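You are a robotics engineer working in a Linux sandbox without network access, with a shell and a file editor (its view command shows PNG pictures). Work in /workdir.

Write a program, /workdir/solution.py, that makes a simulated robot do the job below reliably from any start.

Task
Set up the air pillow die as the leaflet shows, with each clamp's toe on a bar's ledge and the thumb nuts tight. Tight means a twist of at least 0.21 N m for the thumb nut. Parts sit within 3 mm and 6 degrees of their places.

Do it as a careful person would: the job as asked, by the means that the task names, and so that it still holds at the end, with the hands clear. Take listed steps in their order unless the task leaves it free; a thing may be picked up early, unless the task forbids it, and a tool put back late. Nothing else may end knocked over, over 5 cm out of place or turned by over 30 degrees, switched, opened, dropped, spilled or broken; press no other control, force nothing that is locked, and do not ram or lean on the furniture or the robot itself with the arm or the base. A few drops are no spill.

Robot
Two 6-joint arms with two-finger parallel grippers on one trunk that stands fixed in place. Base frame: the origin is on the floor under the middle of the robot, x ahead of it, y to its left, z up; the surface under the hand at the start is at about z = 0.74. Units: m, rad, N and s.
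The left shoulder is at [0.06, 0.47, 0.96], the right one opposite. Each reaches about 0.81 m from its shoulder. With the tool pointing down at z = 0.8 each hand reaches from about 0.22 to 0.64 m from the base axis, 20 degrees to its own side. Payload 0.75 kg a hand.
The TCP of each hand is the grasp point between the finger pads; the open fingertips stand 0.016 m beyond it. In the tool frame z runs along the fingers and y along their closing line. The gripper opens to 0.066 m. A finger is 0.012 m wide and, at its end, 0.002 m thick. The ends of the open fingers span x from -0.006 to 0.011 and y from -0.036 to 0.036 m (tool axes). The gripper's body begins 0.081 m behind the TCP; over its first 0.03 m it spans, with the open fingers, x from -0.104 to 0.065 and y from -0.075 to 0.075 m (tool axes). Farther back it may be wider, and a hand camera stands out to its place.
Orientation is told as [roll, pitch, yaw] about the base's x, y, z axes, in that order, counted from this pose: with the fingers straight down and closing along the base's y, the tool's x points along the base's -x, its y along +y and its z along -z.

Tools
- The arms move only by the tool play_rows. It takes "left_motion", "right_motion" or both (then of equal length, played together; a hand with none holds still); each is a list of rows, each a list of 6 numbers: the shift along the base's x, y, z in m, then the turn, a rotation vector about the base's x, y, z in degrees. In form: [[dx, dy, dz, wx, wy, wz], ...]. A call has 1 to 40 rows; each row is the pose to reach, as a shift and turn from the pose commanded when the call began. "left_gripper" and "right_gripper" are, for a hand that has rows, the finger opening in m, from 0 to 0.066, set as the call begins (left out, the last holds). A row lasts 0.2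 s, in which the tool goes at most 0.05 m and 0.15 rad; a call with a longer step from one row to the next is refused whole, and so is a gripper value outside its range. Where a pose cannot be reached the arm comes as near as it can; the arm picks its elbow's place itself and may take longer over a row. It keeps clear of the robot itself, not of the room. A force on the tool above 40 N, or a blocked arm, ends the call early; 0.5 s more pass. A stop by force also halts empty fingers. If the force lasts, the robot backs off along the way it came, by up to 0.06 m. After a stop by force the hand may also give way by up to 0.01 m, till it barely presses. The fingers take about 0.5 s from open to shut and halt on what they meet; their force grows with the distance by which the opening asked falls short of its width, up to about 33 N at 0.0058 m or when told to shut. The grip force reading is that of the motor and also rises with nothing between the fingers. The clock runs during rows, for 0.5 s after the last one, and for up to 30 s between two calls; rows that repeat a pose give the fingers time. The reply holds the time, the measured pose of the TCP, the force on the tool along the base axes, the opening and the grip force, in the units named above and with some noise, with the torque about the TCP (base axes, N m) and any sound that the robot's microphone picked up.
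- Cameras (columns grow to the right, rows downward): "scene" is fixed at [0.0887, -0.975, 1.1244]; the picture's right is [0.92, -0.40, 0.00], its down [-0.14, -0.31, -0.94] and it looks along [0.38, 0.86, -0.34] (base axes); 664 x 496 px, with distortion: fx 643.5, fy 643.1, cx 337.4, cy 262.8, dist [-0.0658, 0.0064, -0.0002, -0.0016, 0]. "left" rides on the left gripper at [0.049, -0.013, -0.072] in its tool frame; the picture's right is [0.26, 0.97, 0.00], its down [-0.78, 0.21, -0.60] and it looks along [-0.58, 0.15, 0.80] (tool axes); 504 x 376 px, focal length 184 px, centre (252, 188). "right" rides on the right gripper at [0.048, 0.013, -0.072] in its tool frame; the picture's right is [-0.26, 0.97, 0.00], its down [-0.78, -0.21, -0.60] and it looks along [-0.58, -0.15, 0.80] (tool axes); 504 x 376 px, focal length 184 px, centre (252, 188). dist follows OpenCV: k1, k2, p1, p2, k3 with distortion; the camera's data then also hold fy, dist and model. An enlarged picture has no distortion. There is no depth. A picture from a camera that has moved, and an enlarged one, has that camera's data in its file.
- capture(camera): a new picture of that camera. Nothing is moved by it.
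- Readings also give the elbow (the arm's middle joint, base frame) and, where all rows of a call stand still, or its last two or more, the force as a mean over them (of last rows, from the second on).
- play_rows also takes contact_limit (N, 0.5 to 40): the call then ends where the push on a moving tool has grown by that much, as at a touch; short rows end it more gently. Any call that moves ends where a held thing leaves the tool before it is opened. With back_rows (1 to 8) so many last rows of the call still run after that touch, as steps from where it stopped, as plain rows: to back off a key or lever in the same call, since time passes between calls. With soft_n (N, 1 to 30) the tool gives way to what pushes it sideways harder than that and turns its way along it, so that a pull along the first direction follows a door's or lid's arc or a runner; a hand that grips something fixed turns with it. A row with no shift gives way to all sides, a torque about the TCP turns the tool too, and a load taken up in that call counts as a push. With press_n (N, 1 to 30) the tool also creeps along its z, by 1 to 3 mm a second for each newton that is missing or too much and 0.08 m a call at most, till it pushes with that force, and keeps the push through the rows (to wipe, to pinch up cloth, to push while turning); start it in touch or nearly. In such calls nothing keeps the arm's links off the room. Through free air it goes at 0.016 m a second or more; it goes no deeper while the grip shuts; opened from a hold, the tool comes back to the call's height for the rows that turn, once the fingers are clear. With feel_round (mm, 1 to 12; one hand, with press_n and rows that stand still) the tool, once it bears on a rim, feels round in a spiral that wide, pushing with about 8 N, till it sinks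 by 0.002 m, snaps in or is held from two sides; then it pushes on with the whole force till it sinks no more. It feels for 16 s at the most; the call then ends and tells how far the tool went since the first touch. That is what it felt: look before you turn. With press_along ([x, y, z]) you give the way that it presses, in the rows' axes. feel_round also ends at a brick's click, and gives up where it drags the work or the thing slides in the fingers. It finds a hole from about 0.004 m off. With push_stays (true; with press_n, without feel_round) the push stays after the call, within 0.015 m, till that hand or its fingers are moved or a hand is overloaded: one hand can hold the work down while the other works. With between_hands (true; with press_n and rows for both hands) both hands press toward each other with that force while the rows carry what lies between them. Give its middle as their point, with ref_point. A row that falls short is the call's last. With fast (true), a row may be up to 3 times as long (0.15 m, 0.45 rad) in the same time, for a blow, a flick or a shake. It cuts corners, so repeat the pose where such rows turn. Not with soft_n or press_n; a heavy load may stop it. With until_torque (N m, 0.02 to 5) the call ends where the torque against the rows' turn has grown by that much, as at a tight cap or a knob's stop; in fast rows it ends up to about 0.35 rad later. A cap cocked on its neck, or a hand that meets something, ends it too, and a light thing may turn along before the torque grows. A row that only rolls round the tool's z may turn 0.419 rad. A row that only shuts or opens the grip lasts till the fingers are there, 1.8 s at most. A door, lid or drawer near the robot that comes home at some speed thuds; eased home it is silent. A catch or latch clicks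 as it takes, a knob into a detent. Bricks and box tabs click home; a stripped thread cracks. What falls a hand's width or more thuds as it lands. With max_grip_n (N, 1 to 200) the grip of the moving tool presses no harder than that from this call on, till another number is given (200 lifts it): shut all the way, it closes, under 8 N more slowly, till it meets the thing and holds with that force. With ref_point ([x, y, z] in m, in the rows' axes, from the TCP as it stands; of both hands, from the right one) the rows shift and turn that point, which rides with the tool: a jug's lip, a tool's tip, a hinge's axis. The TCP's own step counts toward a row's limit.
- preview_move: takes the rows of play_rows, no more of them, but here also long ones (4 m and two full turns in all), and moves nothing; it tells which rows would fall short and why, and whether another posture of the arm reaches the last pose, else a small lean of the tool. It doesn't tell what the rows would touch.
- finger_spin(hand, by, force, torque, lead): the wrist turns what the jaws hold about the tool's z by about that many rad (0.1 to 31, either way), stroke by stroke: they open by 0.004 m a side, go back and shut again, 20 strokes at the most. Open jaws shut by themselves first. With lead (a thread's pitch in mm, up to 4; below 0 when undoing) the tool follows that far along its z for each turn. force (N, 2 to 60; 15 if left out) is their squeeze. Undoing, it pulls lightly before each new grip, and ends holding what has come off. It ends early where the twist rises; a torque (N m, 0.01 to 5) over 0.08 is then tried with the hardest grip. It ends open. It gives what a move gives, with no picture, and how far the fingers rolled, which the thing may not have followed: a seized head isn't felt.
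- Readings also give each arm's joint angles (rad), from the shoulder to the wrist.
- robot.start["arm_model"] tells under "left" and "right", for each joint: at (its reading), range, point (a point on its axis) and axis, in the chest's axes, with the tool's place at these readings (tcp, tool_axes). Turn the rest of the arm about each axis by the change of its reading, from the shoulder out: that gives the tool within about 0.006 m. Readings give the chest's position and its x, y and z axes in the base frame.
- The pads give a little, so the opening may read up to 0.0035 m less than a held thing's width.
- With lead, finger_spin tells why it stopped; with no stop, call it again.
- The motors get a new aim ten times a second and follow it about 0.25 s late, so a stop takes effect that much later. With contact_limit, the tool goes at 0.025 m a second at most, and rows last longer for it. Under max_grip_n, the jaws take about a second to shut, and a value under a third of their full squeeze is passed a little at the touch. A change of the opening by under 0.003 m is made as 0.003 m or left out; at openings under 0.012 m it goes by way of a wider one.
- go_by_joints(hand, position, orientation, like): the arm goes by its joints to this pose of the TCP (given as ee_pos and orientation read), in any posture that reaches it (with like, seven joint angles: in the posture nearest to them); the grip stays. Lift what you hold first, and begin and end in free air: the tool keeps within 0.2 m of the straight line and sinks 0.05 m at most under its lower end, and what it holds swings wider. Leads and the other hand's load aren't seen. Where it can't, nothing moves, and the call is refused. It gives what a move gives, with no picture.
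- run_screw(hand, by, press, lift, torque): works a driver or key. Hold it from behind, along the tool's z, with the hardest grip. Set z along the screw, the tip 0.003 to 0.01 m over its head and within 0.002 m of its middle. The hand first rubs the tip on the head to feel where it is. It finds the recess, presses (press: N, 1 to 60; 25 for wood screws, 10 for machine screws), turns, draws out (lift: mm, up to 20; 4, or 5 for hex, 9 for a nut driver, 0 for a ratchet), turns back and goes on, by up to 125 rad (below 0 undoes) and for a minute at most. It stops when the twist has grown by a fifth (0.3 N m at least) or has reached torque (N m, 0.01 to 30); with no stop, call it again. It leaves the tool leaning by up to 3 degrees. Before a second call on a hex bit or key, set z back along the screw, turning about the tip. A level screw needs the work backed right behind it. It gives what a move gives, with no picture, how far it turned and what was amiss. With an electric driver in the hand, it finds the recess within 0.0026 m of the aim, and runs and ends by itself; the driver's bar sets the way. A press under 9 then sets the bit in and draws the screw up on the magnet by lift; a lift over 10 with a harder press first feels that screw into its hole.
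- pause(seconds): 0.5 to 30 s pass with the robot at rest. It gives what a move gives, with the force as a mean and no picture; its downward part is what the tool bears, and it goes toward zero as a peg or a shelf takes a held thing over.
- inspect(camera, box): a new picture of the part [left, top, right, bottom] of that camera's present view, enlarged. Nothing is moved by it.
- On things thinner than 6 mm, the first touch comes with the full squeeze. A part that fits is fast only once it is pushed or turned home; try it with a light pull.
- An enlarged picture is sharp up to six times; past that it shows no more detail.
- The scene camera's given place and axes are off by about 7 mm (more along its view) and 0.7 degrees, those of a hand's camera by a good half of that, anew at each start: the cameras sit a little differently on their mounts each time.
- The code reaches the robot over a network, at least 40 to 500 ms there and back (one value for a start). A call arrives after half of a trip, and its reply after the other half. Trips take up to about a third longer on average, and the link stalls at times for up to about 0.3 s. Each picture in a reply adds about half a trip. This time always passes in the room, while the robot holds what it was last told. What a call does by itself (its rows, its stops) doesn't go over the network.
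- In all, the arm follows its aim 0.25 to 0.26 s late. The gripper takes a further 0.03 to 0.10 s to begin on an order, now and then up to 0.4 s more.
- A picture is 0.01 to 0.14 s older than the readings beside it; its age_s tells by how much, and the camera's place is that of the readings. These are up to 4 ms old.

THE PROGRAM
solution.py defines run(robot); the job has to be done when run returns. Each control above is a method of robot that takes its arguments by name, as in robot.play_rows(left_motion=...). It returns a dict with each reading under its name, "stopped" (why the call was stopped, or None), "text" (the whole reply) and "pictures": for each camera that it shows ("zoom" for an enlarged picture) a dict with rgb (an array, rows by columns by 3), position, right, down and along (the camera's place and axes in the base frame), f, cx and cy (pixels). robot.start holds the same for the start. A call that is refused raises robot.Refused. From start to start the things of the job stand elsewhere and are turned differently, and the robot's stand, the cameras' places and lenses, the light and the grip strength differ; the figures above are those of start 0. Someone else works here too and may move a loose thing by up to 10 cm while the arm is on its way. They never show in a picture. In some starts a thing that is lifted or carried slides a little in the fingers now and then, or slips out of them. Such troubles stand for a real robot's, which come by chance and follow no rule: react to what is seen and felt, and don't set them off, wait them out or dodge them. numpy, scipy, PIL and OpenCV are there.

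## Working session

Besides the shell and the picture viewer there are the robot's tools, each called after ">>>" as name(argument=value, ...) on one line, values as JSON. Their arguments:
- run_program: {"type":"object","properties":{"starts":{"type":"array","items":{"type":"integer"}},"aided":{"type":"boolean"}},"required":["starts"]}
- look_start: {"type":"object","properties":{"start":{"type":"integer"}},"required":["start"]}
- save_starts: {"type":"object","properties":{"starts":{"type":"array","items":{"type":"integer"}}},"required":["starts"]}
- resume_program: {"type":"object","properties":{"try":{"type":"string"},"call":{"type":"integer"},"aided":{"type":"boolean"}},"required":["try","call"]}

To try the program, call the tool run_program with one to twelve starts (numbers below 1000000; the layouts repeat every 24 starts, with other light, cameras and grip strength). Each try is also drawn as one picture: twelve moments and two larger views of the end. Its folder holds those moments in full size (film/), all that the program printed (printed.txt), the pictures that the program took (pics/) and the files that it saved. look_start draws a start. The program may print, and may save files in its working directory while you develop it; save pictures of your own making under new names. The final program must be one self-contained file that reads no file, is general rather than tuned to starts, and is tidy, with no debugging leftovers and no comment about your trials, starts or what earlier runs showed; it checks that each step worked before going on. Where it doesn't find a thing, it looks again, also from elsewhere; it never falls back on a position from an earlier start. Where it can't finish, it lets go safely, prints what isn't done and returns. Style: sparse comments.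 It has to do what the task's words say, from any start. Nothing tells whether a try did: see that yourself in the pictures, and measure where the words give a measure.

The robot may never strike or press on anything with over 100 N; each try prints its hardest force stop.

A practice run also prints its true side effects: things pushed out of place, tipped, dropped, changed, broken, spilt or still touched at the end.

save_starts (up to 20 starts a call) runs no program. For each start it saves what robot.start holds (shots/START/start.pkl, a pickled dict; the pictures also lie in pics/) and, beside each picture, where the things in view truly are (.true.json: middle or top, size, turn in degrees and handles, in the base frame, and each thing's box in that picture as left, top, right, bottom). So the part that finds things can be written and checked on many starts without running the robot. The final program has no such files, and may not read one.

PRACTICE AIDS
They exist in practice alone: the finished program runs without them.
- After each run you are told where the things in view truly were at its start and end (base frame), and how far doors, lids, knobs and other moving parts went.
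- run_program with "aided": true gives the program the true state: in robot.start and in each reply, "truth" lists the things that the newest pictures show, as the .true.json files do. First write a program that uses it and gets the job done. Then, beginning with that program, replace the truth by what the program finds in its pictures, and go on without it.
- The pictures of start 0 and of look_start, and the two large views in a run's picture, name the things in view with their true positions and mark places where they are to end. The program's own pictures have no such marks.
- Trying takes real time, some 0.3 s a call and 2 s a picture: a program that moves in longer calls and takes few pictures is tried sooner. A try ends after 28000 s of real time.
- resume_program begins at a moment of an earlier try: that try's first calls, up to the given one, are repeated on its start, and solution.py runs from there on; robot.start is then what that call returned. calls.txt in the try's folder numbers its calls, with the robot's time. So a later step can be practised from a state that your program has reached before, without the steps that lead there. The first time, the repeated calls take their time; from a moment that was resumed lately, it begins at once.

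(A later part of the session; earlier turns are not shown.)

```bash
cd /workdir; cat src/move.py src/world.py
```

```text
class Workplace:
    """The two arms and the bench: moving through free air, and looking."""

    def __init__(self, robot):
        scene = Picture(robot.start["pictures"]["scene"])
        plate = find_plate(scene)
        x, y, _ = (scene.told @ plate.t)[:3, 3]
        self.robot, self.bench = robot, Bench(shift(-x, -y, TABLE - 0.74))
        self.arms = [Arm(robot, hand, self.bench.base) for hand in ("left", "right")]
        self.active, self.upset = None, False
        cam, seeds = inv(plate.t), []
        for y, yaw in itertools.product((-0.15, 0, 0.15), np.linspace(-0.2, 0.2, 5)):
            for score, t in slide_search(scene, MESH["leaflet"], plate.t @ shift(0.24, y, TABLE) @ rz(yaw), 60, count=1):
                seeds.append((score, shift(*on_level(scene, cam, scene.project(t[:3, 3]), TABLE)) @ rz(yaw)))
        seeds.sort(key=lambda s: -s[0])
        self.bench.leaflet = find_leaflet(scene, cam, [t for _, t in seeds[:8]], 0.05).t
        self.cells = np.array([(x, y, TABLE) for x in np.arange(-0.19, 0.3, 0.04) for y in np.arange(-0.66, 0.67, 0.04)])
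        self.unseen = np.ones(len(self.cells), bool)
        dbg("scene", plate.score, self.bench.base[:3, 3] * -1000, self.bench.leaflet[:3, 3] * 1000)  #DBG

    def home(self, arm):
        return arm.chain.ik(shift(0.33, 0.42 * arm.side, 1.0) @ DOWN)

    def cloud(self, arm, opening=None):
        pts = np.vstack([finger_points(arm.opening if opening is None else opening), body_points(arm.side)])
        if arm.held:
            load = part_points(arm.held)
            pts = np.vstack([pts, np.c_[apply(inv(arm.grasp), load[:, :3]), load[:, 3]]])
        return pts

    def hover(self, arm, t, least=0.0):
        """The pose above t at which the hand and its load clear all that stands near."""
        cloud = self.cloud(arm)
        return shift(z=max(self.bench.ceiling(t[:3, 3]) - (apply(t, cloud[:, :3])[:, 2] - cloud[:, 3]).min(), least)) @ t

    def rise(self, arm, least=0.0):
        goal = self.hover(arm, arm.pose, least)
        if goal[2, 3] > arm.pose[2, 3] + 0.005:
            first = shift(z=min(0.012, goal[2, 3] - arm.pose[2, 3])) @ arm.pose
            arm.follow(arm.line(first, 0.005) + arm.line(goal, 0.015, first))
        if arm.lost:
            arm.sync(arm.ik(shift(z=0.01) @ goal, True))

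    def use(self, arm):
        if self.active not in (None, arm):
            self.travel(self.active, self.home(self.active))
        self.active = arm

    def travel(self, arm, goal, **options):
        """Move to the given joint readings by the lowest way that is clear."""
        self.rise(arm)
        boxes, cloud, ends = self.bench.boxes(), self.cloud(arm), np.array([arm.q, goal])
        poses = arm.fk(ends)
        enough = min(0.01, clearance(boxes, poses, cloud).min() - 0.003)
        inward = (arm.shoulder - poses[:, :3, 3]) * [1, 1, 0]
        inward *= np.clip(norm(inward) - 0.33, 0, 0.3)[:, None] / norm(inward)[:, None]
        best = None
        for lift, pull in ((0, 0), (0.03, 0), (0.03, 0.2), (0.07, 0.2), (0.07, 0.5), (0.14, 0.5), (0.14, 1)):
            via = arm.ik(shift(*(inward * pull + [0, 0, lift]).T) @ poses, True)
            stops = [arm.q, *(ends + (via - arm.ik(poses, True) + PI) % (2 * PI) - PI if lift else []), goal]
            fine = np.vstack([np.linspace(a, b, int(np.abs(b - a).sum() / 0.05) + 2) for a, b in zip(stops, stops[1:])])
            room = min(clearance(boxes, arm.fk(fine), cloud).min(), arm.slack(fine).min() + 0.06)
            if best is None or room > best[0]:
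                best = room, stops
            if room > enough:
                break
        room, stops = best
        if room < enough: dbg("travel room", room * 1000, enough * 1000)  #DBG
        arm.follow([q for a, b in zip(stops, stops[1:]) for q in arm.arc(a, b)], **options)

    def viewpoints(self, arm, point, distance, yaws=np.arange(12) * PI / 6, swing=0.0):
        """Reachable joint readings that show a point clear of the fingers, and how slanted each view is."""
        away = math.atan2(*(point - arm.shoulder)[1::-1]) + swing
        slant, yaw = np.array(list(itertools.product(np.radians(np.arange(0, 61, 12)), yaws))).T
        tools = shift(*point) @ rz(away) @ ry(-slant) @ rz(yaw + PI / 2) @ rx(PI) @ shift(z=-distance) @ rx(-0.42) @ arm.tool
        q, cloud = arm.ik(tools), self.cloud(arm)
        good = apply(tools, cloud[:, :3])[..., 2].min(1) > self.bench.ceiling(point)
        good &= (arm.slack(q) > 0.02) & (np.abs(q[:, 3]) < 1.4)
        good[good] = clearance(self.bench.boxes(), tools[good], cloud, 0.03) > 0.025
        return q[good], slant[good]

    def look(self, arm):
        """Take a picture, and learn from it what there is to learn."""
        view = View(self.bench, arm)
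        view.plate = sight_plate(view)
        if len(arm.sights) > 2:
            self.unseen &= ~self.covers(view.pic, view.cam, scan(view))
        return view

    def covers(self, pic, cam, clear):
        out = np.ones(len(self.cells), bool)
        for corner in ((-0.03, -0.03, 0), (-0.03, 0.03, 0), (0.03, -0.03, 0), (0.03, 0.03, 0), (0, 0, 0.03)):
            pts = apply(inv(cam), self.cells + corner)
            uv = pic.project(pts)
            out &= (pts[:, 2] > 0.02) & pic.shows(uv)
        uv = pic.project(apply(inv(cam), self.cells))
        return out if clear is None else out & (sample(clear.astype(np.uint8), uv.clip(-9, 999)) > 0)

    def calibrate(self, arm):
        self.use(arm)
        arm.jaws(0.066)
        for q in self.viewpoints(arm, np.array([-0.1, 0.3 * arm.side, 0]), 0.25)[0][:6]:
            if sight_fingers(arm):
                break
            self.travel(arm, q)
        plan = [(0, 0, 0.32, 0), (-0.02, 0.03, 0.27, 1.2), (-0.02, 0.03, 0.27, -1.2), (-0.05, 0.06, 0.22, 2.2),
                (-0.05, 0.06, 0.22, -2.2), (0.06, -0.05, 0.24, 0)]
        for k, (x, y, distance, yaw) in enumerate(plan * 3):
            if k >= len(plan) and len(arm.sights) >= 5:
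                break
            q, slant = self.viewpoints(arm, np.array([x, y * arm.side, 0]), distance, yaw + np.array([0, -0.4, 0.4]))
            if len(q):
                self.travel(arm, q[0])
                view = self.look(arm)
                dbg("cal", arm.hand, view.plate, slant[0], arm.q)  #DBG
                if not view.plate and len(arm.sights) == 1:
                    arm.forget()
                if view.plate and len(arm.sights) > 2:
                    fit = find_leaflet(view.pic, view.cam, [self.bench.leaflet], 0.01, view.others())
                    dbg("leaflet", fit.score, fit.count, apart(fit.t, self.bench.leaflet) * 1000)  #DBG
                    if fit.score > 0.65 and fit.count > 40:
                        self.bench.leaflet = fit.t
        dbg("params", arm.params * 1000)  #DBG
        return len(arm.sights) >= 4

    def nearest(self, point):
        return min((a for a in self.arms if not a.held), key=lambda a: norm((point - a.shoulder)[:2]) - 0.08 * (a is self.active))

    def inspect(self, point, distance=0.27, variant=0):
        """Look at a place from where most of the unseen table shows too."""
        arm = self.nearest(point)
        q, slant = self.viewpoints(arm, point, distance, (np.arange(12) + variant / 3) * PI / 6)
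        if len(q) == 0 or norm((point - arm.shoulder)[:2]) > 0.85:
            return None
        gain = [(self.unseen & self.covers(arm.frame, cam, None) & (norm(self.cells - cam[:3, 3]) < 1.6 * cam[2, 3])).sum()
                for cam in arm.camera(q)]
        self.use(arm)
        self.travel(arm, q[np.argmax(0.5 * np.log(np.add(gain, 3)) - 2 * slant - 0.1 * np.abs(q - arm.q).max(1))], opening=0.066)
        return self.look(arm)

    def size_up(self, part):
        """Tell from several sides which way up a part lies that has been found again."""
        place, rivals, results = part.centre, part.rivals, []
        arm = self.nearest(place)
        for swing in (-1.1, 0, 1.1):
            q, slant = self.viewpoints(arm, place, 0.12 + 1.5 * part.mesh.radius, swing=swing)
            if len(q):
                self.use(arm)
                self.travel(arm, q[np.argmin(np.abs(slant - 0.63) + 0.05 * np.abs(q - arm.q).max(1))], opening=0.066)
                sight_plate(View(self.bench, arm))
                view, fits = closeup(self.bench, arm, part.mesh, part.pose), []
                for part.pose, part.flat in rivals:
                    fits.append(view.fit(part, part.pose, freedom(part, 0.6)))
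                rivals = [(fit.t, flat) for fit, (_, flat) in zip(fits, rivals)]
                results.append([(fit.count * (fit.score - 0.35 + 0.04 * flat), fit.score) for fit, (_, flat) in zip(fits, rivals)])
                evidence, score = np.mean(results, 0).T
                part.pose, part.flat = rivals[evidence.argmax()]
                keep("fit", kind=part.kind, t=inv(view.cam) @ part.pose)  #DBG
        part.rivals = []
        if results: dbg("sized", part.kind, part.flat, part.centre * 1000, part.pose[2, :3], evidence.argmax(), score[evidence.argmax()], [(round(evidence[k]), int(rivals[k][1]), np.round(rivals[k][0][2, :3], 1).tolist()) for k in np.argsort(-evidence)[:4]])  #DBG
        if results and score[evidence.argmax()] < 0.42:
            self.bench.lose(part)

    def search(self, near=None, variant=0):
        """Look over the table, first at what was glimpsed, till every part is known."""
        bench, tried = self.bench, []
        under = apply(inv(bench.leaflet), self.cells)
        shown = (under[:, 0] < -0.01) | (np.abs(under[:, 1]) > 0.22)
        if near is not None:
            bench.leads, self.unseen[:] = [near], True
        while bench.missing() and (near is None or bench.mislaid):
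            origin = self.active.pose[:3, 3] if near is None else near
            known = [b for part in bench.parts for b in part.boxes()]
            bench.leads = [p for p in bench.leads if all(norm(p - t) > 0.035 for t in tried)
                           and (p is near or clearance(known, shift(*p), POINT) > 0.006)]
            spots = [*bench.leads, *self.cells[self.unseen & shown]]
            if not spots:
                break
            point = spots[np.argmin(norm(spots - origin) + 2 * (near is None) * norm(spots) * (not bench.leads)
                                    + (np.arange(len(spots)) >= len(bench.leads)) * (9 if near is None else 0.1))]
            tried.append(point)
            self.unseen &= norm(self.cells - point) > 0.001
            self.inspect(point, (0.27, 0.2, 0.16)[variant % 3], variant)
            dbg("search", self.active.hand, point * 1000, len(bench.leads), self.unseen.sum(), bench.missing())  #DBG

    def begin(self):
        for arm in self.arms:
            if arm.lost:
                arm.sync(self.home(arm))
        ready = all([self.calibrate(arm) for arm in self.arms])
        if ready:
            self.search()
        return ready


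TABLE = -0.016
POINT = np.zeros((1, 4))
COUNT = {"ring": 1, "spot": 2, "corner": 4, "long": 2, "short": 2, "clamp": 4, "nut": 4}
WIDTH = {"ring": 0.04, "spot": 0.02, "corner": 0.012, "long": 0.012, "short": 0.012, "clamp": 0.024, "nut": 0.027}
MASS = {"ring": 0.13, "spot": 0.05, "corner": 0.15, "long": 0.38, "short": 0.19, "clamp": 0.07, "nut": 0.05}
BRASS = ("ring", "spot", "corner", "long", "short")
BARS = ("long", "short")
ROUND = ("ring", "spot", "nut")
STUDS = [rz(k * PI / 2) @ shift(d) for k, d in enumerate((0.102, 0.132, 0.102, 0.132))]
SEATS = {
    "ring": [shift(0, 0.04)],
    "spot": [shift(0, -0.0121), shift(0, -0.05)],
    "corner": [shift(0.03 * x, 0.06 * y, -0.006) @ rz(math.atan2(y, x)) @ shift(0.03) for x in (1, -1) for y in (1, -1)],
    "long": [rz(a) @ shift(0.06, 0, -0.006) for a in (0, PI)],
    "short": [rz(a) @ shift(0.09, 0, -0.006) for a in (PI / 2, -PI / 2)],
    "clamp": STUDS,
    "nut": [t @ shift(z=0.01) for t in STUDS],
}
# The ways in which a part can lie, upright first, and about how many fresh grips it takes to stand it up.
LYING = {
    **{kind: [(ry(PI / 2), 1), (rx(PI), 2)] for kind in ROUND},
    "corner": [(ry(-PI / 2), 1), (ry(1.89), 1.3), (rx(PI), 2)],
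    "long": [(rx(PI / 2), 1), (rx(-PI / 2), 1), (ry(-PI / 2), 2), (ry(1.89), 2.5)],
    "short": [(rx(PI / 2), 1), (rx(-PI / 2), 1), (ry(-PI / 2), 1), (ry(1.89), 1.3)],
    "clamp": [(ry(PI / 2), 1), (rx(PI / 2), 1.7), (rx(-PI / 2), 1.7), (rx(PI), 2)],
}


def grounded(kind, turns):
    """Turned poses of a part, resting on the origin."""
    x, y, _ = np.moveaxis(apply(turns, MESH[kind].centre), -1, 0)
    return shift(-x, -y, -(turns[..., 2, :3] @ MESH[kind].verts.T + turns[..., 2, 3:]).min(-1)) @ turns


RESTS = {kind: grounded(kind, np.array([np.eye(4)] + [turn for turn, _ in LYING[kind]])) for kind in COUNT}


def box(x0, x1, y0, y1, z0, z1, round_=0.0, frame=np.eye(4)):
    low, high = np.array([x0, y0, z0]) / 1000, np.array([x1, y1, z1]) / 1000
    return frame @ shift(*(low + high) / 2), (high - low) / 2, round_ / 1000


def post(r, z0, z1, frame=np.eye(4)):
    return box(-r, r, -r, r, z0, z1, r, frame)


def rib(half, frame=np.eye(4)):
    return [box(-6, 6, -half, half, 0, 24.5, 0, frame), box(-2.5, 2.5, -half, half, 0, 32, 0, frame),
            box(0, 12, -half, half, 0, 5.7, 0, frame)]


SOLID = {
    "ring": [post(20, 0, 26)],
    "spot": [post(10, 0, 26)],
    "corner": [b for a in np.radians([-30, 0, 30]) for b in rib(9, shift(-0.03) @ rz(a) @ shift(0.0297))],
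    "long": rib(59.2),
    "short": rib(29.2),
    "clamp": [box(-26, 14, -12, 12, 0, 10), box(-34, 0, -12, 12, 0, 6)],
    "nut": [post(14, 0, 14)],
}
FIXED = [box(-220, 900, -900, 900, -100, -16), box(-125, 125, -155, 155, -50, 0), post(12, -9, 7, SEATS["ring"][0]),
         *(post(4, -9, 9, t) for t in SEATS["spot"]), *(post(4, -9, 16, t) for t in STUDS),
         *(box(4, 16, y, y + 2.8, -9, 3.8, 0, t) for t in STUDS for y in (12.7, -15.5))]


def finger_points(opening):
    depth = np.array([15.7, 13, 10, 7, 4, 0, -5, -10, -16, -22, -28, -34, -40, -46, -53, -60]) / 1000
    x0, x1, y0, y1 = (np.interp(-depth, -FINGER[:, 0], FINGER[:, k]) for k in range(1, 5))
    return np.vstack([np.c_[x0 + (x1 - x0) * u, s * (opening / 2 + y0 + (y1 - y0) * v), depth, (0.0157 - depth) * 0.05]
                      for s in (1, -1) for u in (0, 0.33, 0.67, 1) for v in (0, 1)])


def body_points(side):
    """Points on the gripper's body, each with the room that it should be given."""
    rail = [(x, y, z, 4) for x in (-24, 0, 24) for y in np.linspace(-76, 76, 14) for z in (-66, -99)]
    cube = [(x, y - 13 * side, z, 3) for x, z in ((45, -63), (56, -64), (63, -69), (70, -75), (72, -90))
            for y in (-13, -4, 4, 13)]
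    depth_camera = [(x, y, z, 5) for x, z in ((-100, -92), (-111, -114), (-85, -98), (-70, -105), (-55, -112),
                                              (-62, -138), (-87, -126)) for y in (-23, -8, 8, 23)]
    wrist = [(0, 0, z, 42) for z in range(-120, -241, -30)]
    return np.array(rail + cube + depth_camera + wrist) / 1000


def part_points(part):
    mesh = part.mesh
    a, b = mesh.verts[mesh.edges].swapaxes(0, 1)
    pts = np.vstack([a + (b - a) * f for f in np.linspace(0, 1, int(norm(b - a).max() / 0.008) + 2)])
    pts = pts[np.unique(np.round(pts / 0.005), axis=0, return_index=True)[1]]
    return np.c_[pts, np.zeros(len(pts))]


def clearance(boxes, poses, cloud, cap=0.02):
    """For each pose, the least room between the cloud's points and the boxes."""
    pts = apply(poses.reshape(-1, 4, 4), cloud[:, :3]).reshape(-1, 3).astype(np.float32)
    pad = np.tile(cloud[:, 3], len(pts) // len(cloud))
    room = np.full(len(pts), cap)
    low = np.flatnonzero(pts[:, 2] - pad < 0.035 + cap)
    for frame, half, radius in boxes:
        reach = np.abs(frame[:3, :3]) @ half + cap
        near = low if frame[2, 3] + reach[2] < 0.035 + cap else np.arange(len(pts))
        for k in (1, 0, 2):
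            near = near[np.abs(pts[near, k] - frame[k, 3]) < reach[k] + pad[near]]
        if len(near):
            d = np.abs((pts[near] - frame[:3, 3]) @ frame[:3, :3]) - half + [radius, radius, 0]
            flat = norm(np.maximum(d[:, :2], 0)) + np.minimum(d[:, :2].max(1), 0) - radius
            gap = np.hypot(np.maximum(flat, 0), np.maximum(d[:, 2], 0)) + np.minimum(np.maximum(flat, d[:, 2]), 0)
            room[near] = np.minimum(room[near], gap - pad[near])
    return room.reshape(poses.shape[:-2] + (len(cloud),)).min(-1)


class Part:
    """`flat`: it lies on a level. `doubted`: it may have been knocked from its seat. `rivals`: ways it may lie."""

    def __init__(self, kind, where, flat=True):
        self.kind, self.mesh, self.pose, self.flat = kind, MESH[kind], where, flat
        self.seat, self.doubted, self.rivals, self.failures = None, False, [], 0
        self.low, self.felt, self.tight = False, 0.0, False

    @property
    def fallen(self):
        return self.pose[2, 2] < 0.95

    @property
    def top(self):
        return apply(self.pose, self.mesh.verts)[:, 2].max()

    @property
    def centre(self):
        return apply(self.pose, self.mesh.centre)

    def boxes(self, where=None):
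        return [((self.pose if where is None else where) @ t, half, r) for t, half, r in SOLID[self.kind]]


class Bench:
    """What is known to stand where."""

    def __init__(self, base):
        self.base, self.parts, self.leaflet = base, [], None
        self.leads, self.mislaid, self.last_seen = [], set(), None

    def boxes(self, skip=None):
        out = FIXED + [box(-300, 178, -620, 620, 0, 834, 0, self.base)]
        if self.leaflet is not None:
            out.append(box(-6, 90, -222, 222, -20, 310, 0, self.leaflet @ ry(PI / 6)))
        return out + [b for p in self.parts if p is not skip for b in p.boxes()]

    def add(self, part):
        """A new sighting replaces what it overlaps, and the oldest of its kind if there are too many."""
        loose = self.loose()
        clash = [p for p in loose if clearance(p.boxes(), part.pose, part_points(part)) < -0.003]
        same = [p for p in self.parts if p.kind == part.kind and p not in clash]
        if len(same) >= COUNT[part.kind]:
            clash += sorted((p for p in same if p in loose), key=lambda p: norm(p.centre - part.centre))[:1]
        self.parts = [p for p in self.parts if p not in clash] + [part]

    def lose(self, part):
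        self.parts = [p for p in self.parts if p is not part]
        self.mislaid.add(part.kind)
        self.last_seen = part.centre

    def loose(self):
        return [p for p in self.parts if p.seat is None]

    def missing(self):
        return [k for k in COUNT if sum(p.kind == k for p in self.parts) < COUNT[k]]

    def doubt(self, place, radius):
        for part in self.parts:
            part.doubted |= part.seat is not None and clearance(part.boxes(), shift(*place[:2], 0.005), POINT, 0.1) < radius

    def ceiling(self, place):
        """The height above which the air near a place is free."""
        return 0.018 + max([0.026] + [p.top for p in self.parts if norm((p.centre - place)[:2]) < 0.2])

    def seated(self, seat):
        return next((p for p in self.parts if p.seat is seat), None)

    def level(self, place):
        return np.where((np.abs(place[..., 0]) < 0.125) & (np.abs(place[..., 1]) < 0.155), 0.0, TABLE)

    def on_table(self, place, margin=0.0):
        x, y = place[..., 0], place[..., 1]
        return (x > margin - 0.22) & (x < 0.36 - margin) & (np.abs(y) < 0.69 - margin)
```

```bash
cd /workdir; cat src/plan.py
```

```text
LOWEST = {"ring": 0.009, "spot": 0.009, "corner": 0.012, "long": 0.01, "short": 0.01, "clamp": 0.002, "nut": 0.0035}
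# How far above its seat a part first meets what guides it.
ENTRY = {"ring": 0.007, "spot": 0.009, "corner": 0.006, "long": 0.032, "short": 0.032, "clamp": 0.016, "nut": 0.0057}
PAD = shift(0.0033, 0, 0.0132)
CIRCLE = np.arange(180) * PI / 90
TILTS = np.radians([0, 10, 18, 25, 31, 36, 40, 43, 46, 48, 49, 50, 51, -10, -18, -25, -31, -36, -40, -43])


class Grasp:
    """A pose of the tool in a part's frame."""

    def __init__(self, tool, width, cost):
        self.tool, self.width, self.cost = tool, width, cost


def pinch(kind, along, height):
    """A frame in a part whose y is the usual closing line."""
    if kind in BARS:
        return shift(0, along, height) @ rz(PI / 2)
    if kind == "corner":
        return shift(-0.03) @ rz(along / 0.03) @ shift(0.03, 0, height) @ rz(PI / 2)
    return shift(along, 0, height)


def upright_grasp(kind, tilt, along=0.0, flip=0.0, lift=0.0):
    height = LOWEST[kind] + lift + 0.0025 * math.cos(tilt) + 0.0049 * abs(math.sin(tilt))
    offset = (along + 0.009 * (kind == "clamp")) / {"nut": 0.004, "corner": 0.016}.get(kind, 0.025)
    return Grasp(pinch(kind, along, height) @ rz(flip) @ ry(-tilt) @ DOWN @ inv(PAD), WIDTH[kind],
                 2 * tilt ** 2 - 0.3 * min(tilt, 0) + offset ** 2 + 150 * lift)


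def grasps(kind):
    along = {"long": (0, 10, -10, 20, -20, 30, -30, 36, -36), "short": (0, 10, -10, 18, -18), "corner": (0, 7, -7, 14, -14),
             "clamp": (-9, -13, -6, -3, 1), "nut": (0, -2)}.get(kind, (0,))
    return [upright_grasp(kind, tilt, a / 1000, flip)
            for tilt in TILTS for a in along for flip in (0, PI)[:1 + (kind not in ROUND)]]


GRASPS = {kind: grasps(kind) for kind in COUNT}
TURNING = [upright_grasp("nut", tilt, along / 1000, 0, lift / 1000)
           for tilt in TILTS for along in (0, -1.5, -3) for lift in (0, 1.5, 3, 4.5)]


def tools_of(chosen):
    return np.array([g.tool for g in chosen])[:, None]


def rate(arm, boxes, tools, opening, load=0.0, least=0.0005):
    """The cost of having the tool at each pose: infinite out of reach or in collision."""
    q = arm.ik(tools)
    slack = arm.slack(q)
    cost = np.full(slack.shape, np.inf)
    good = (slack > 0) & (arm.slack(arm.ik(shift(z=0.05) @ tools, True)) > -0.02)
    if good.any():
        cloud = np.vstack([finger_points(opening), body_points(arm.side)])
        room = clearance(boxes[2:], tools[good], cloud, 0.005)
        room = np.minimum(room, clearance(boxes[:2], tools[good], cloud + [0, 0, 0, -0.003], 0.005))
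        cost[good] = np.where(room > least, 2 * (1 - room / 0.005) ** 2, np.inf) + 0.6 * np.exp(-slack[good] / 0.08)
        bend, strain = q[good][:, 2] - arm.chain.bend, arm.chain.torques(q[good], load)[:, 1] - HEAVY
        cost[good] += 0.25 / (bend ** 2 + 0.04) + 3 * np.maximum(strain + 0.2, 0) ** 2
    return cost + 0.03 * q[..., 5] ** 2 + 0.1 * q[..., 3] ** 2


def pick_costs(bench, arm, part):
    """For each grasp its cost, the part's pose once gripped, and the opening to come with.

    A part whose sides cannot be met squarely is turned by the closing fingers.
    """
    kind, boxes, tools = part.kind, bench.boxes(part), tools_of(GRASPS[part.kind])
    pads, own = shift(*(tools @ PAD)[..., :3, 3].transpose(2, 0, 1)), [g.cost for g in GRASPS[kind]]
    best, sources, openings = np.full(len(tools), np.inf), np.tile(np.eye(4), (len(tools), 1, 1)), np.zeros(len(tools))
    for twist in np.radians([0] if kind in ROUND else [0, 12, 22, 32, 42, 52, 60]):
        extra = 1.2 * (twist > 0) + 3 * twist ** 2
        if best.min() < extra:
            break
        poses = part.pose @ (rz(CIRCLE[None, ::3]).repeat(len(tools), 0) if kind in ROUND
                             else pads @ rz(np.unique([twist, -twist])) @ inv(pads))
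        opening = min(WIDTH[kind] / math.cos(twist) + 0.012 + 0.028 * math.tan(twist), 0.066)
        cost = rate(arm, boxes, poses @ tools, opening, MASS[kind])
        good = np.isfinite(cost)
        cloud = np.vstack([finger_points(opening) + [0, 0, 0, 0.001], body_points(arm.side)])
        clear = clearance(part.boxes(), (poses @ tools)[good], cloud) > 0
        if twist:
            clear &= clearance(boxes[1:], poses[good], part_points(part)) > 0.004
        cost[good] += np.where(clear, extra, np.inf)
        k = np.flatnonzero(cost.min(1) + own < best)
        best[k], sources[k], openings[k] = (cost.min(1) + own)[k], poses[k, cost.argmin(1)[k]], opening
    return best + part.failures, sources, openings


def releases(kind):
    """Poses about its seat in which a part may be let go, to drop home from there, and what each costs."""
    if kind in BARS:
        lean = np.radians([0, 3, -3, 6, -6, 9, -9, 12, -12, -15, -18])
        poses = shift(0.003, 0, 0.003 * (lean != 0) + 0.009 * np.abs(np.sin(lean))) @ ry(lean) @ shift(-0.003, 0, -0.003 * (lean != 0))
        return poses, 0.5 * (lean != 0) + 40 * lean ** 2
    if kind == "clamp":
        height, lean, yaw = np.array([(0, 0, 0), (2.5, 0, 0), (7, 0, 0), (12, 0, 0)] + [
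            (h, s * a, s * y) for s in (1, -1) for h, a, y in
            ((7, 6, 0), (12, 6, 0), (7, 0, 12), (7, 0, 18), (12, 0, 12), (12, 0, 16), (12, 0, 20), (12, 0, 25))]).T
        lean, yaw = np.radians([lean, yaw])
        return shift(z=height / 1000) @ rz(yaw) @ rx(lean), 0.12 * height + 4 * np.abs(lean) + 2 * (yaw != 0) + np.abs(yaw)
    return rz(CIRCLE[::3] if kind in ROUND else np.zeros(1)), 0.0


def sweeps(arm, boxes, seat, tools, least=0.0005):
    """For each grasp of a nut on its stud: the cost of its best clockwise stroke, where that begins, and its length."""
    poses = seat @ rz(CIRCLE) @ tools
    cost = rate(arm, boxes, poses, WIDTH["nut"] + 0.008, least=least)
    roll = arm.ik(poses)[..., 5]
    cost[np.abs(roll - np.roll(roll, 1, 1)) > 1] = np.inf
    worst, best, out = cost, np.full(len(cost), np.inf), np.zeros((2, len(cost)))
    for k in range(1, len(CIRCLE)):
        worst = np.maximum(worst, np.roll(cost, k, 1))
        total = worst.min(1) + 2 / CIRCLE[k]
        better = (total < best) & (k > 4)
        best[better], out[0, better], out[1, better] = total[better], CIRCLE[worst.argmin(1)][better], CIRCLE[k]
    return best, *out


def seat_costs(arm, boxes, kind, seat, tools, least=0.0005):
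    """For each grasp its cost at a seat, and the pose in which the part is let go."""
    if kind == "nut":
        seat = seat @ shift(z=ENTRY[kind] - 0.0005)
        cost, begin, _ = sweeps(arm, boxes, seat, tools, least)
        return cost / 2, seat @ rz(begin)
    poses, extra = releases(kind)
    cost = rate(arm, boxes, seat @ poses @ tools, WIDTH[kind] + 0.005, MASS[kind], least) + extra
    return cost.min(1), seat @ poses[cost.argmin(1)]


def pushes(seat, side, places, lows, top):
    """Poses of the shut fingers against one side of a straight clamp, touching it below `top`, and their costs."""
    yaw, tilt, roll = np.radians(list(itertools.product(
        range(0, 360, 8), (0, 20, 32, 38, 41, 44, 47), (0, -15, 15, -30, 30, 180)))).T
    turned = rz(yaw) @ ry(-tilt) @ DOWN @ rz(roll)
    pts = apply(turned, finger_points(0)[:, :3])
    poses, costs = [], []
    for low, x in itertools.product(lows, places):
        z = low - pts[..., 2].min(1)
        tip = pts[np.arange(len(z)), np.where(pts[..., 2] + z[:, None] < top, side * pts[..., 1], 1).argmin(1)]
        poses.append(seat @ shift(x - tip[:, 0], side * 0.0119 - tip[:, 1], z) @ turned)
        costs.append(tilt ** 2 + 100 * (low - abs(x)))
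    return np.vstack(poses), np.concatenate(costs)


def pinches(kind):
    """Every closing line that holds a part: its frame, the width there and what it costs."""
    if kind in ROUND:
        heights, tall = ((0.007, 0.0095), 0.014) if kind == "nut" else ((0.011,), 0.026)
        return [(shift(z=z), WIDTH[kind], 0) for z in heights] + [(shift(z=tall / 2) @ rx(PI / 2), tall, 1)] * (kind != "ring")
    if kind == "clamp":
        return ([(shift(x, 0, z), 0.024, 0) for x in (-0.015, -0.008, 0.002) for z in (0.003, 0.007)]
                + [(shift(x, 0, 0.005) @ rx(PI / 2), 0.01, 0.3) for x in (-0.014, 0.008)]
                + [(shift(-0.01, 0, 0.003) @ rz(PI / 2), 0.048, 1)])
    places = {"long": (0, 0.015, -0.015, 0.03, -0.03), "short": (0, 0.012, -0.012), "corner": (0, 0.01, -0.01)}[kind]
    across = {"long": [], "short": [(shift(z=0.014), 0.0584, 0.5)], "corner": [(shift(-0.0045, 0, 0.015), 0.051, 0.3)]}[kind]
    return across + [(pinch(kind, a, 0.016) @ rx(turn), width, extra + (a / 0.025) ** 2)
                     for a in places for turn, width, extra in ((0, 0.012, 0), (PI / 2, 0.032, 0.5))]


def landings(kind, tools, openings):
    """For each grasp and each of the RESTS: the cost of letting go there, upright or leaning, and the part's pose."""
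    rests, leans = RESTS[kind], np.radians(np.arange(-36, 37, 6))[:, None, None]
    line = (rests @ tools[:, None])[..., :3, 1]
    line = rz(np.arctan2(line[..., 1], line[..., 0]))
    poses = grounded(kind, line @ rx(leans) @ inv(line) @ rests)
    height = apply(poses, MESH[kind].centre)[..., 2]
    steady = np.array([(k == 0) | (height[6 + 2 * k] > height[6 + 2 * k - np.sign(k)]) for k in range(-3, 4)])
    poses, leans = poses[3:10], leans[3:10]
    up, body = (poses @ tools[:, None])[..., 2, :], body_points(1)
    tips = (up[..., :3] @ finger_points(0)[:, :3].T).min(-1) + up[..., 3] - np.abs(up[..., 1]) * openings[:, None] / 2
    room = np.minimum(tips, (up[..., :3] @ body[:, :3].T - body[:, 3]).min(-1) + up[..., 3])
    cost = 1.2 * np.arccos(np.clip(-up[..., 2], -1, 1)) ** 2 + 20 * leans ** 2 + np.maximum(1 - room / 0.003, 0) ** 2
    cost = np.where(steady & (room > 0.0003) & (np.abs(up[..., 1]) < 0.35), cost, np.inf)
    return cost.min(0), np.take_along_axis(poses, cost.argmin(0)[None, ..., None, None], 0)[0]


def to_go(kind):
    return 6 * np.array([0] + [steps for _, steps in LYING[kind]])


@functools.cache
def holds(kind):
    """Grasps from all sides for a fallen part, and for each the cost of standing the part up from there."""
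    angles = np.radians([a + b for a in range(0, 360, 90) for b in (0, 18, 36, 42, 48, 54, 72)])
    found = [Grasp(frame @ rz(flip) @ ry(a) @ DOWN @ shift(z=depth) @ inv(PAD), width, cost + 150 * (0.0045 - depth))
             for frame, width, cost in pinches(kind) for flip in (0, PI) for a in angles for depth in (-0.001, 0.0015, 0.0045)]
    boxes = Part(kind, np.eye(4)).boxes()
    found = [g for g in found if clearance(boxes, g.tool, finger_points(g.width + 0.004) * [1, 1, 1, 0]) > -0.0005]
    costs = landings(kind, tools_of(found)[:, 0], np.array([g.width + 0.008 for g in found]))[0]
    return found, costs


def rescue(bench, arms, part):
    """The best way to take hold of a part however it lies. Fingers that close level may roll it square."""
    (options, costs), boxes = holds(part.kind), bench.boxes(part)
    spins = CIRCLE[::5] if part.kind in ROUND else [0]
    turn, level, which = (a.ravel() for a in np.meshgrid(spins, (0, 1), range(len(options))))
    sources, tools = part.pose @ rz(turn), tools_of(options)[which, 0]
    pads = sources @ tools @ PAD
    slope = np.arcsin(pads[:, 2, 1].clip(-1, 1))
    pivots = shift(*pads[:, :3, 3].T) @ rz(np.arctan2(-pads[:, 0, 1], pads[:, 1, 1]))
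    sources = pivots @ rx(-slope * level) @ inv(pivots) @ sources
    poses, widths = sources @ tools, np.array([g.width for g in options])[which]
    base = ((costs + to_go(part.kind)).min(1) + [g.cost for g in options])[which] + 0.1 * level
    base += 1.2 * np.arccos(-poses[:, 2, 2].clip(-1, 1)) ** 2 + (3 + 6 * level) * slope ** 2
    base += min(part.failures, 4) * np.random.default_rng(part.failures).random(len(base))
    order = np.argsort(base)
    order = order[(np.abs(slope[order]) < 0.9) & (poses[order, 2, 2] < 0.1)]
    descent, best = shift(z=np.array([[0], [6], [12], [20], [30], [45], [60]]) / 1000), Move(50, None, part, None, False)
    for batch in np.array_split(order, len(order) // 200 + 1):
        for width, room in itertools.product(np.unique(widths[batch]), (0.02, 0.012, 0.007)):
            ks, opening = batch[(widths[batch] == width) & (base[batch] < best.cost)], min(width + room, 0.066)
            if len(ks):
                cloud = np.vstack([finger_points(opening), body_points(1)])
                gap = np.minimum(clearance(part.boxes(), descent @ poses[ks], cloud, 0.004).min(0),
                                 clearance(boxes[:2], poses[ks], cloud, 0.003) + 0.001)
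                extra = np.where(gap > 0.0012, 2 * (1 - gap / 0.004) ** 2, np.inf) + 0.01 / room
                for arm in arms:
                    cost = base[ks] + extra + rate(arm, boxes, poses[ks], opening, MASS[part.kind])
                    if cost.min() < best.cost:
                        k = ks[cost.argmin()]
                        best = Move(cost.min(), arm, part, None, False, options[which[k]], sources[k], opening)
    return best if best.arm else None


def best_few(cost, count=6):
    return [k for k in np.argsort(cost)[:count] if np.isfinite(cost[k])]


class Move:
    """One carry; `seated` tells whether it ends at the seat or on the table. A fallen part's has no target yet."""

    def __init__(self, cost, arm, part, target, seated, grasp=None, source=None, opening=None):
        self.cost, self.arm, self.part, self.target, self.seated = cost, arm, part, target, seated
        self.grasp, self.source, self.opening = grasp, source, opening


class Plan:
    """The ways of bringing a part to a seat: at once, or by setting it down to take it afresh."""

    def __init__(self, bench, arms, part, seat):
        self.bench, self.arms, self.part, self.seat = bench, arms, part, seat
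        self.boxes, self.options = bench.boxes(part), GRASPS[part.kind]

    def ends(self):
        return {arm: seat_costs(arm, self.boxes, self.part.kind, self.seat, tools_of(self.options)) for arm in self.arms}

    def sites(self, rest, count):
        """Free poses on the table for a way of resting, by place and heading, and the cost of their tightness."""
        cloud = part_points(self.part)
        cells = np.array([(x, y, TABLE) for x in np.arange(-0.172, 0.13, 0.043) for y in np.arange(-0.4, 0.41, 0.016)])
        cells = cells[clearance(self.boxes[1:], shift(*cells.T), POINT + [0, 0, 0.008, 0], 0.04) > 0.03]
        cells = cells[np.argsort(norm(cells - [-0.17, 0, 0]))[:count]]
        poses = shift(*cells.T)[:, None] @ rz(CIRCLE[::10]) @ rest
        room = clearance(self.boxes[1:], poses, cloud, 0.025)
        good = (room > 0.008) & self.bench.on_table(apply(poses, cloud[:, :3]), 0.012).all(-1)
        return poses, np.where(good, 1.2 + 20 * (0.025 - room), np.inf)

    def stops(self):
        """Free upright poses on the table, each with the cost of going on from there."""
        kind = self.part.kind
        poses, tight = self.sites(RESTS[kind][0], 44)
        good, onward = np.isfinite(tight), np.full(tight.shape, 50.0)
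        for arm in self.arms:
            cost = self.ends[arm][0] + [g.cost for g in self.options]
            takes = [rate(arm, self.boxes, poses[good] @ self.options[k].tool, WIDTH[kind] + 0.016, MASS[kind])
                     for k in [0] + best_few(cost)]
            for take, k in zip(takes[1:], best_few(cost)):
                onward[good] = np.minimum(onward[good], cost[k] + np.minimum(take, take.min(initial=50) + 2.5 + takes[0]))
        if kind in ROUND:
            onward = onward.min(1, keepdims=True)
        return poses[good], (onward + tight)[good]

    def halts(self, rest):
        """The same for another of the RESTS."""
        kind = self.part.kind
        (poses, tight), (options, costs) = self.sites(RESTS[kind][rest], 30), holds(kind)
        good, cost = np.isfinite(tight), costs[:, rest] + (costs + to_go(kind)).min(1) + [g.cost for g in options]
        onward = [cost[k] + rate(arm, self.boxes, poses[good] @ options[k].tool, options[k].width + 0.012)
                  for arm in self.arms for k in best_few(cost)]
        return poses[good], np.minimum(np.min(onward, 0) - cost.min(), 8) + tight[good]

    def relay(self, arm, tool):
        poses, onward = self.stops
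        cost = rate(arm, self.boxes, poses @ tool, WIDTH[self.part.kind] + 0.012, MASS[self.part.kind]) + onward
        return [Move(cost[k], arm, self.part, poses[k], False) for k in best_few(cost, 1)]

    def lay(self, arm):
        """Set down a part that is held anyhow, as near to upright as can be."""
        kind, opening = self.part.kind, min(arm.opening + 0.01, 0.066)
        (costs,), (turns,) = landings(kind, arm.grasp[None], np.array([opening]))
        for rest in best_few(costs + to_go(kind)):
            poses, onward = self.halts(rest) if rest else self.stops
            poses = poses @ inv(RESTS[kind][rest]) @ turns[rest]
            cost = rate(arm, self.boxes, poses @ arm.grasp, opening, MASS[kind]) + onward
            for k in best_few(cost, 1):
                return Move(cost[k], arm, self.part, poses[k], False)

    def least(self):
        """No way round by the table costs less than this."""
        return 1.2 + min((cost + [g.cost for g in self.options]).min() for cost, _ in self.ends.values())

    def from_table(self, bound=np.inf):
        picks, moves = {arm: pick_costs(self.bench, arm, self.part) for arm in self.arms}, []
        for arm, (cost, sources, openings) in picks.items():
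            total, targets = cost + self.ends[arm][0], self.ends[arm][1]
            moves += [Move(total[k], arm, self.part, targets[k], True, self.options[k], sources[k], openings[k])
                      for k in best_few(total, 1)]
        for arm, (cost, sources, openings) in picks.items():
            for k in best_few(cost):
                if cost[k] + self.least() + 0.2 < min([bound] + [m.cost for m in moves]):
                    moves += [Move(m.cost + cost[k], arm, self.part, m.target, False, self.options[k], sources[k], openings[k])
                              for m in self.relay(arm, self.options[k].tool)]
        return min((m for m in moves if m.cost < min(bound, 50)), key=lambda m: m.cost, default=None)

    def from_hand(self, arm, may_seat=True):
        if not self.part.flat:
            return self.lay(arm)
        cost, targets = seat_costs(arm, self.boxes, self.part.kind, self.seat, arm.grasp[None, None], -0.001)
        moves = [Move(cost[0], arm, self.part, targets[0], True)] if may_seat and np.isfinite(cost[0]) else []
        if not moves or cost[0] > self.least():
            moves += self.relay(arm, arm.grasp)
        return min(moves, key=lambda m: m.cost) if moves else self.lay(arm)


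def choose(bench, arms, parts, seat):
    """The cheapest first move over all the parts that could fill a seat."""
    best, shared = None, None
    for part in sorted(parts, key=lambda p: norm(p.centre - seat[:3, 3])):
        plan = Plan(bench, arms, part, seat)
        if shared and bench.level(part.centre) == TABLE:
            plan.ends = shared
        best = plan.from_table(best.cost if best else np.inf) or best
        shared = plan.ends if bench.level(part.centre) == TABLE else shared
    return best
```

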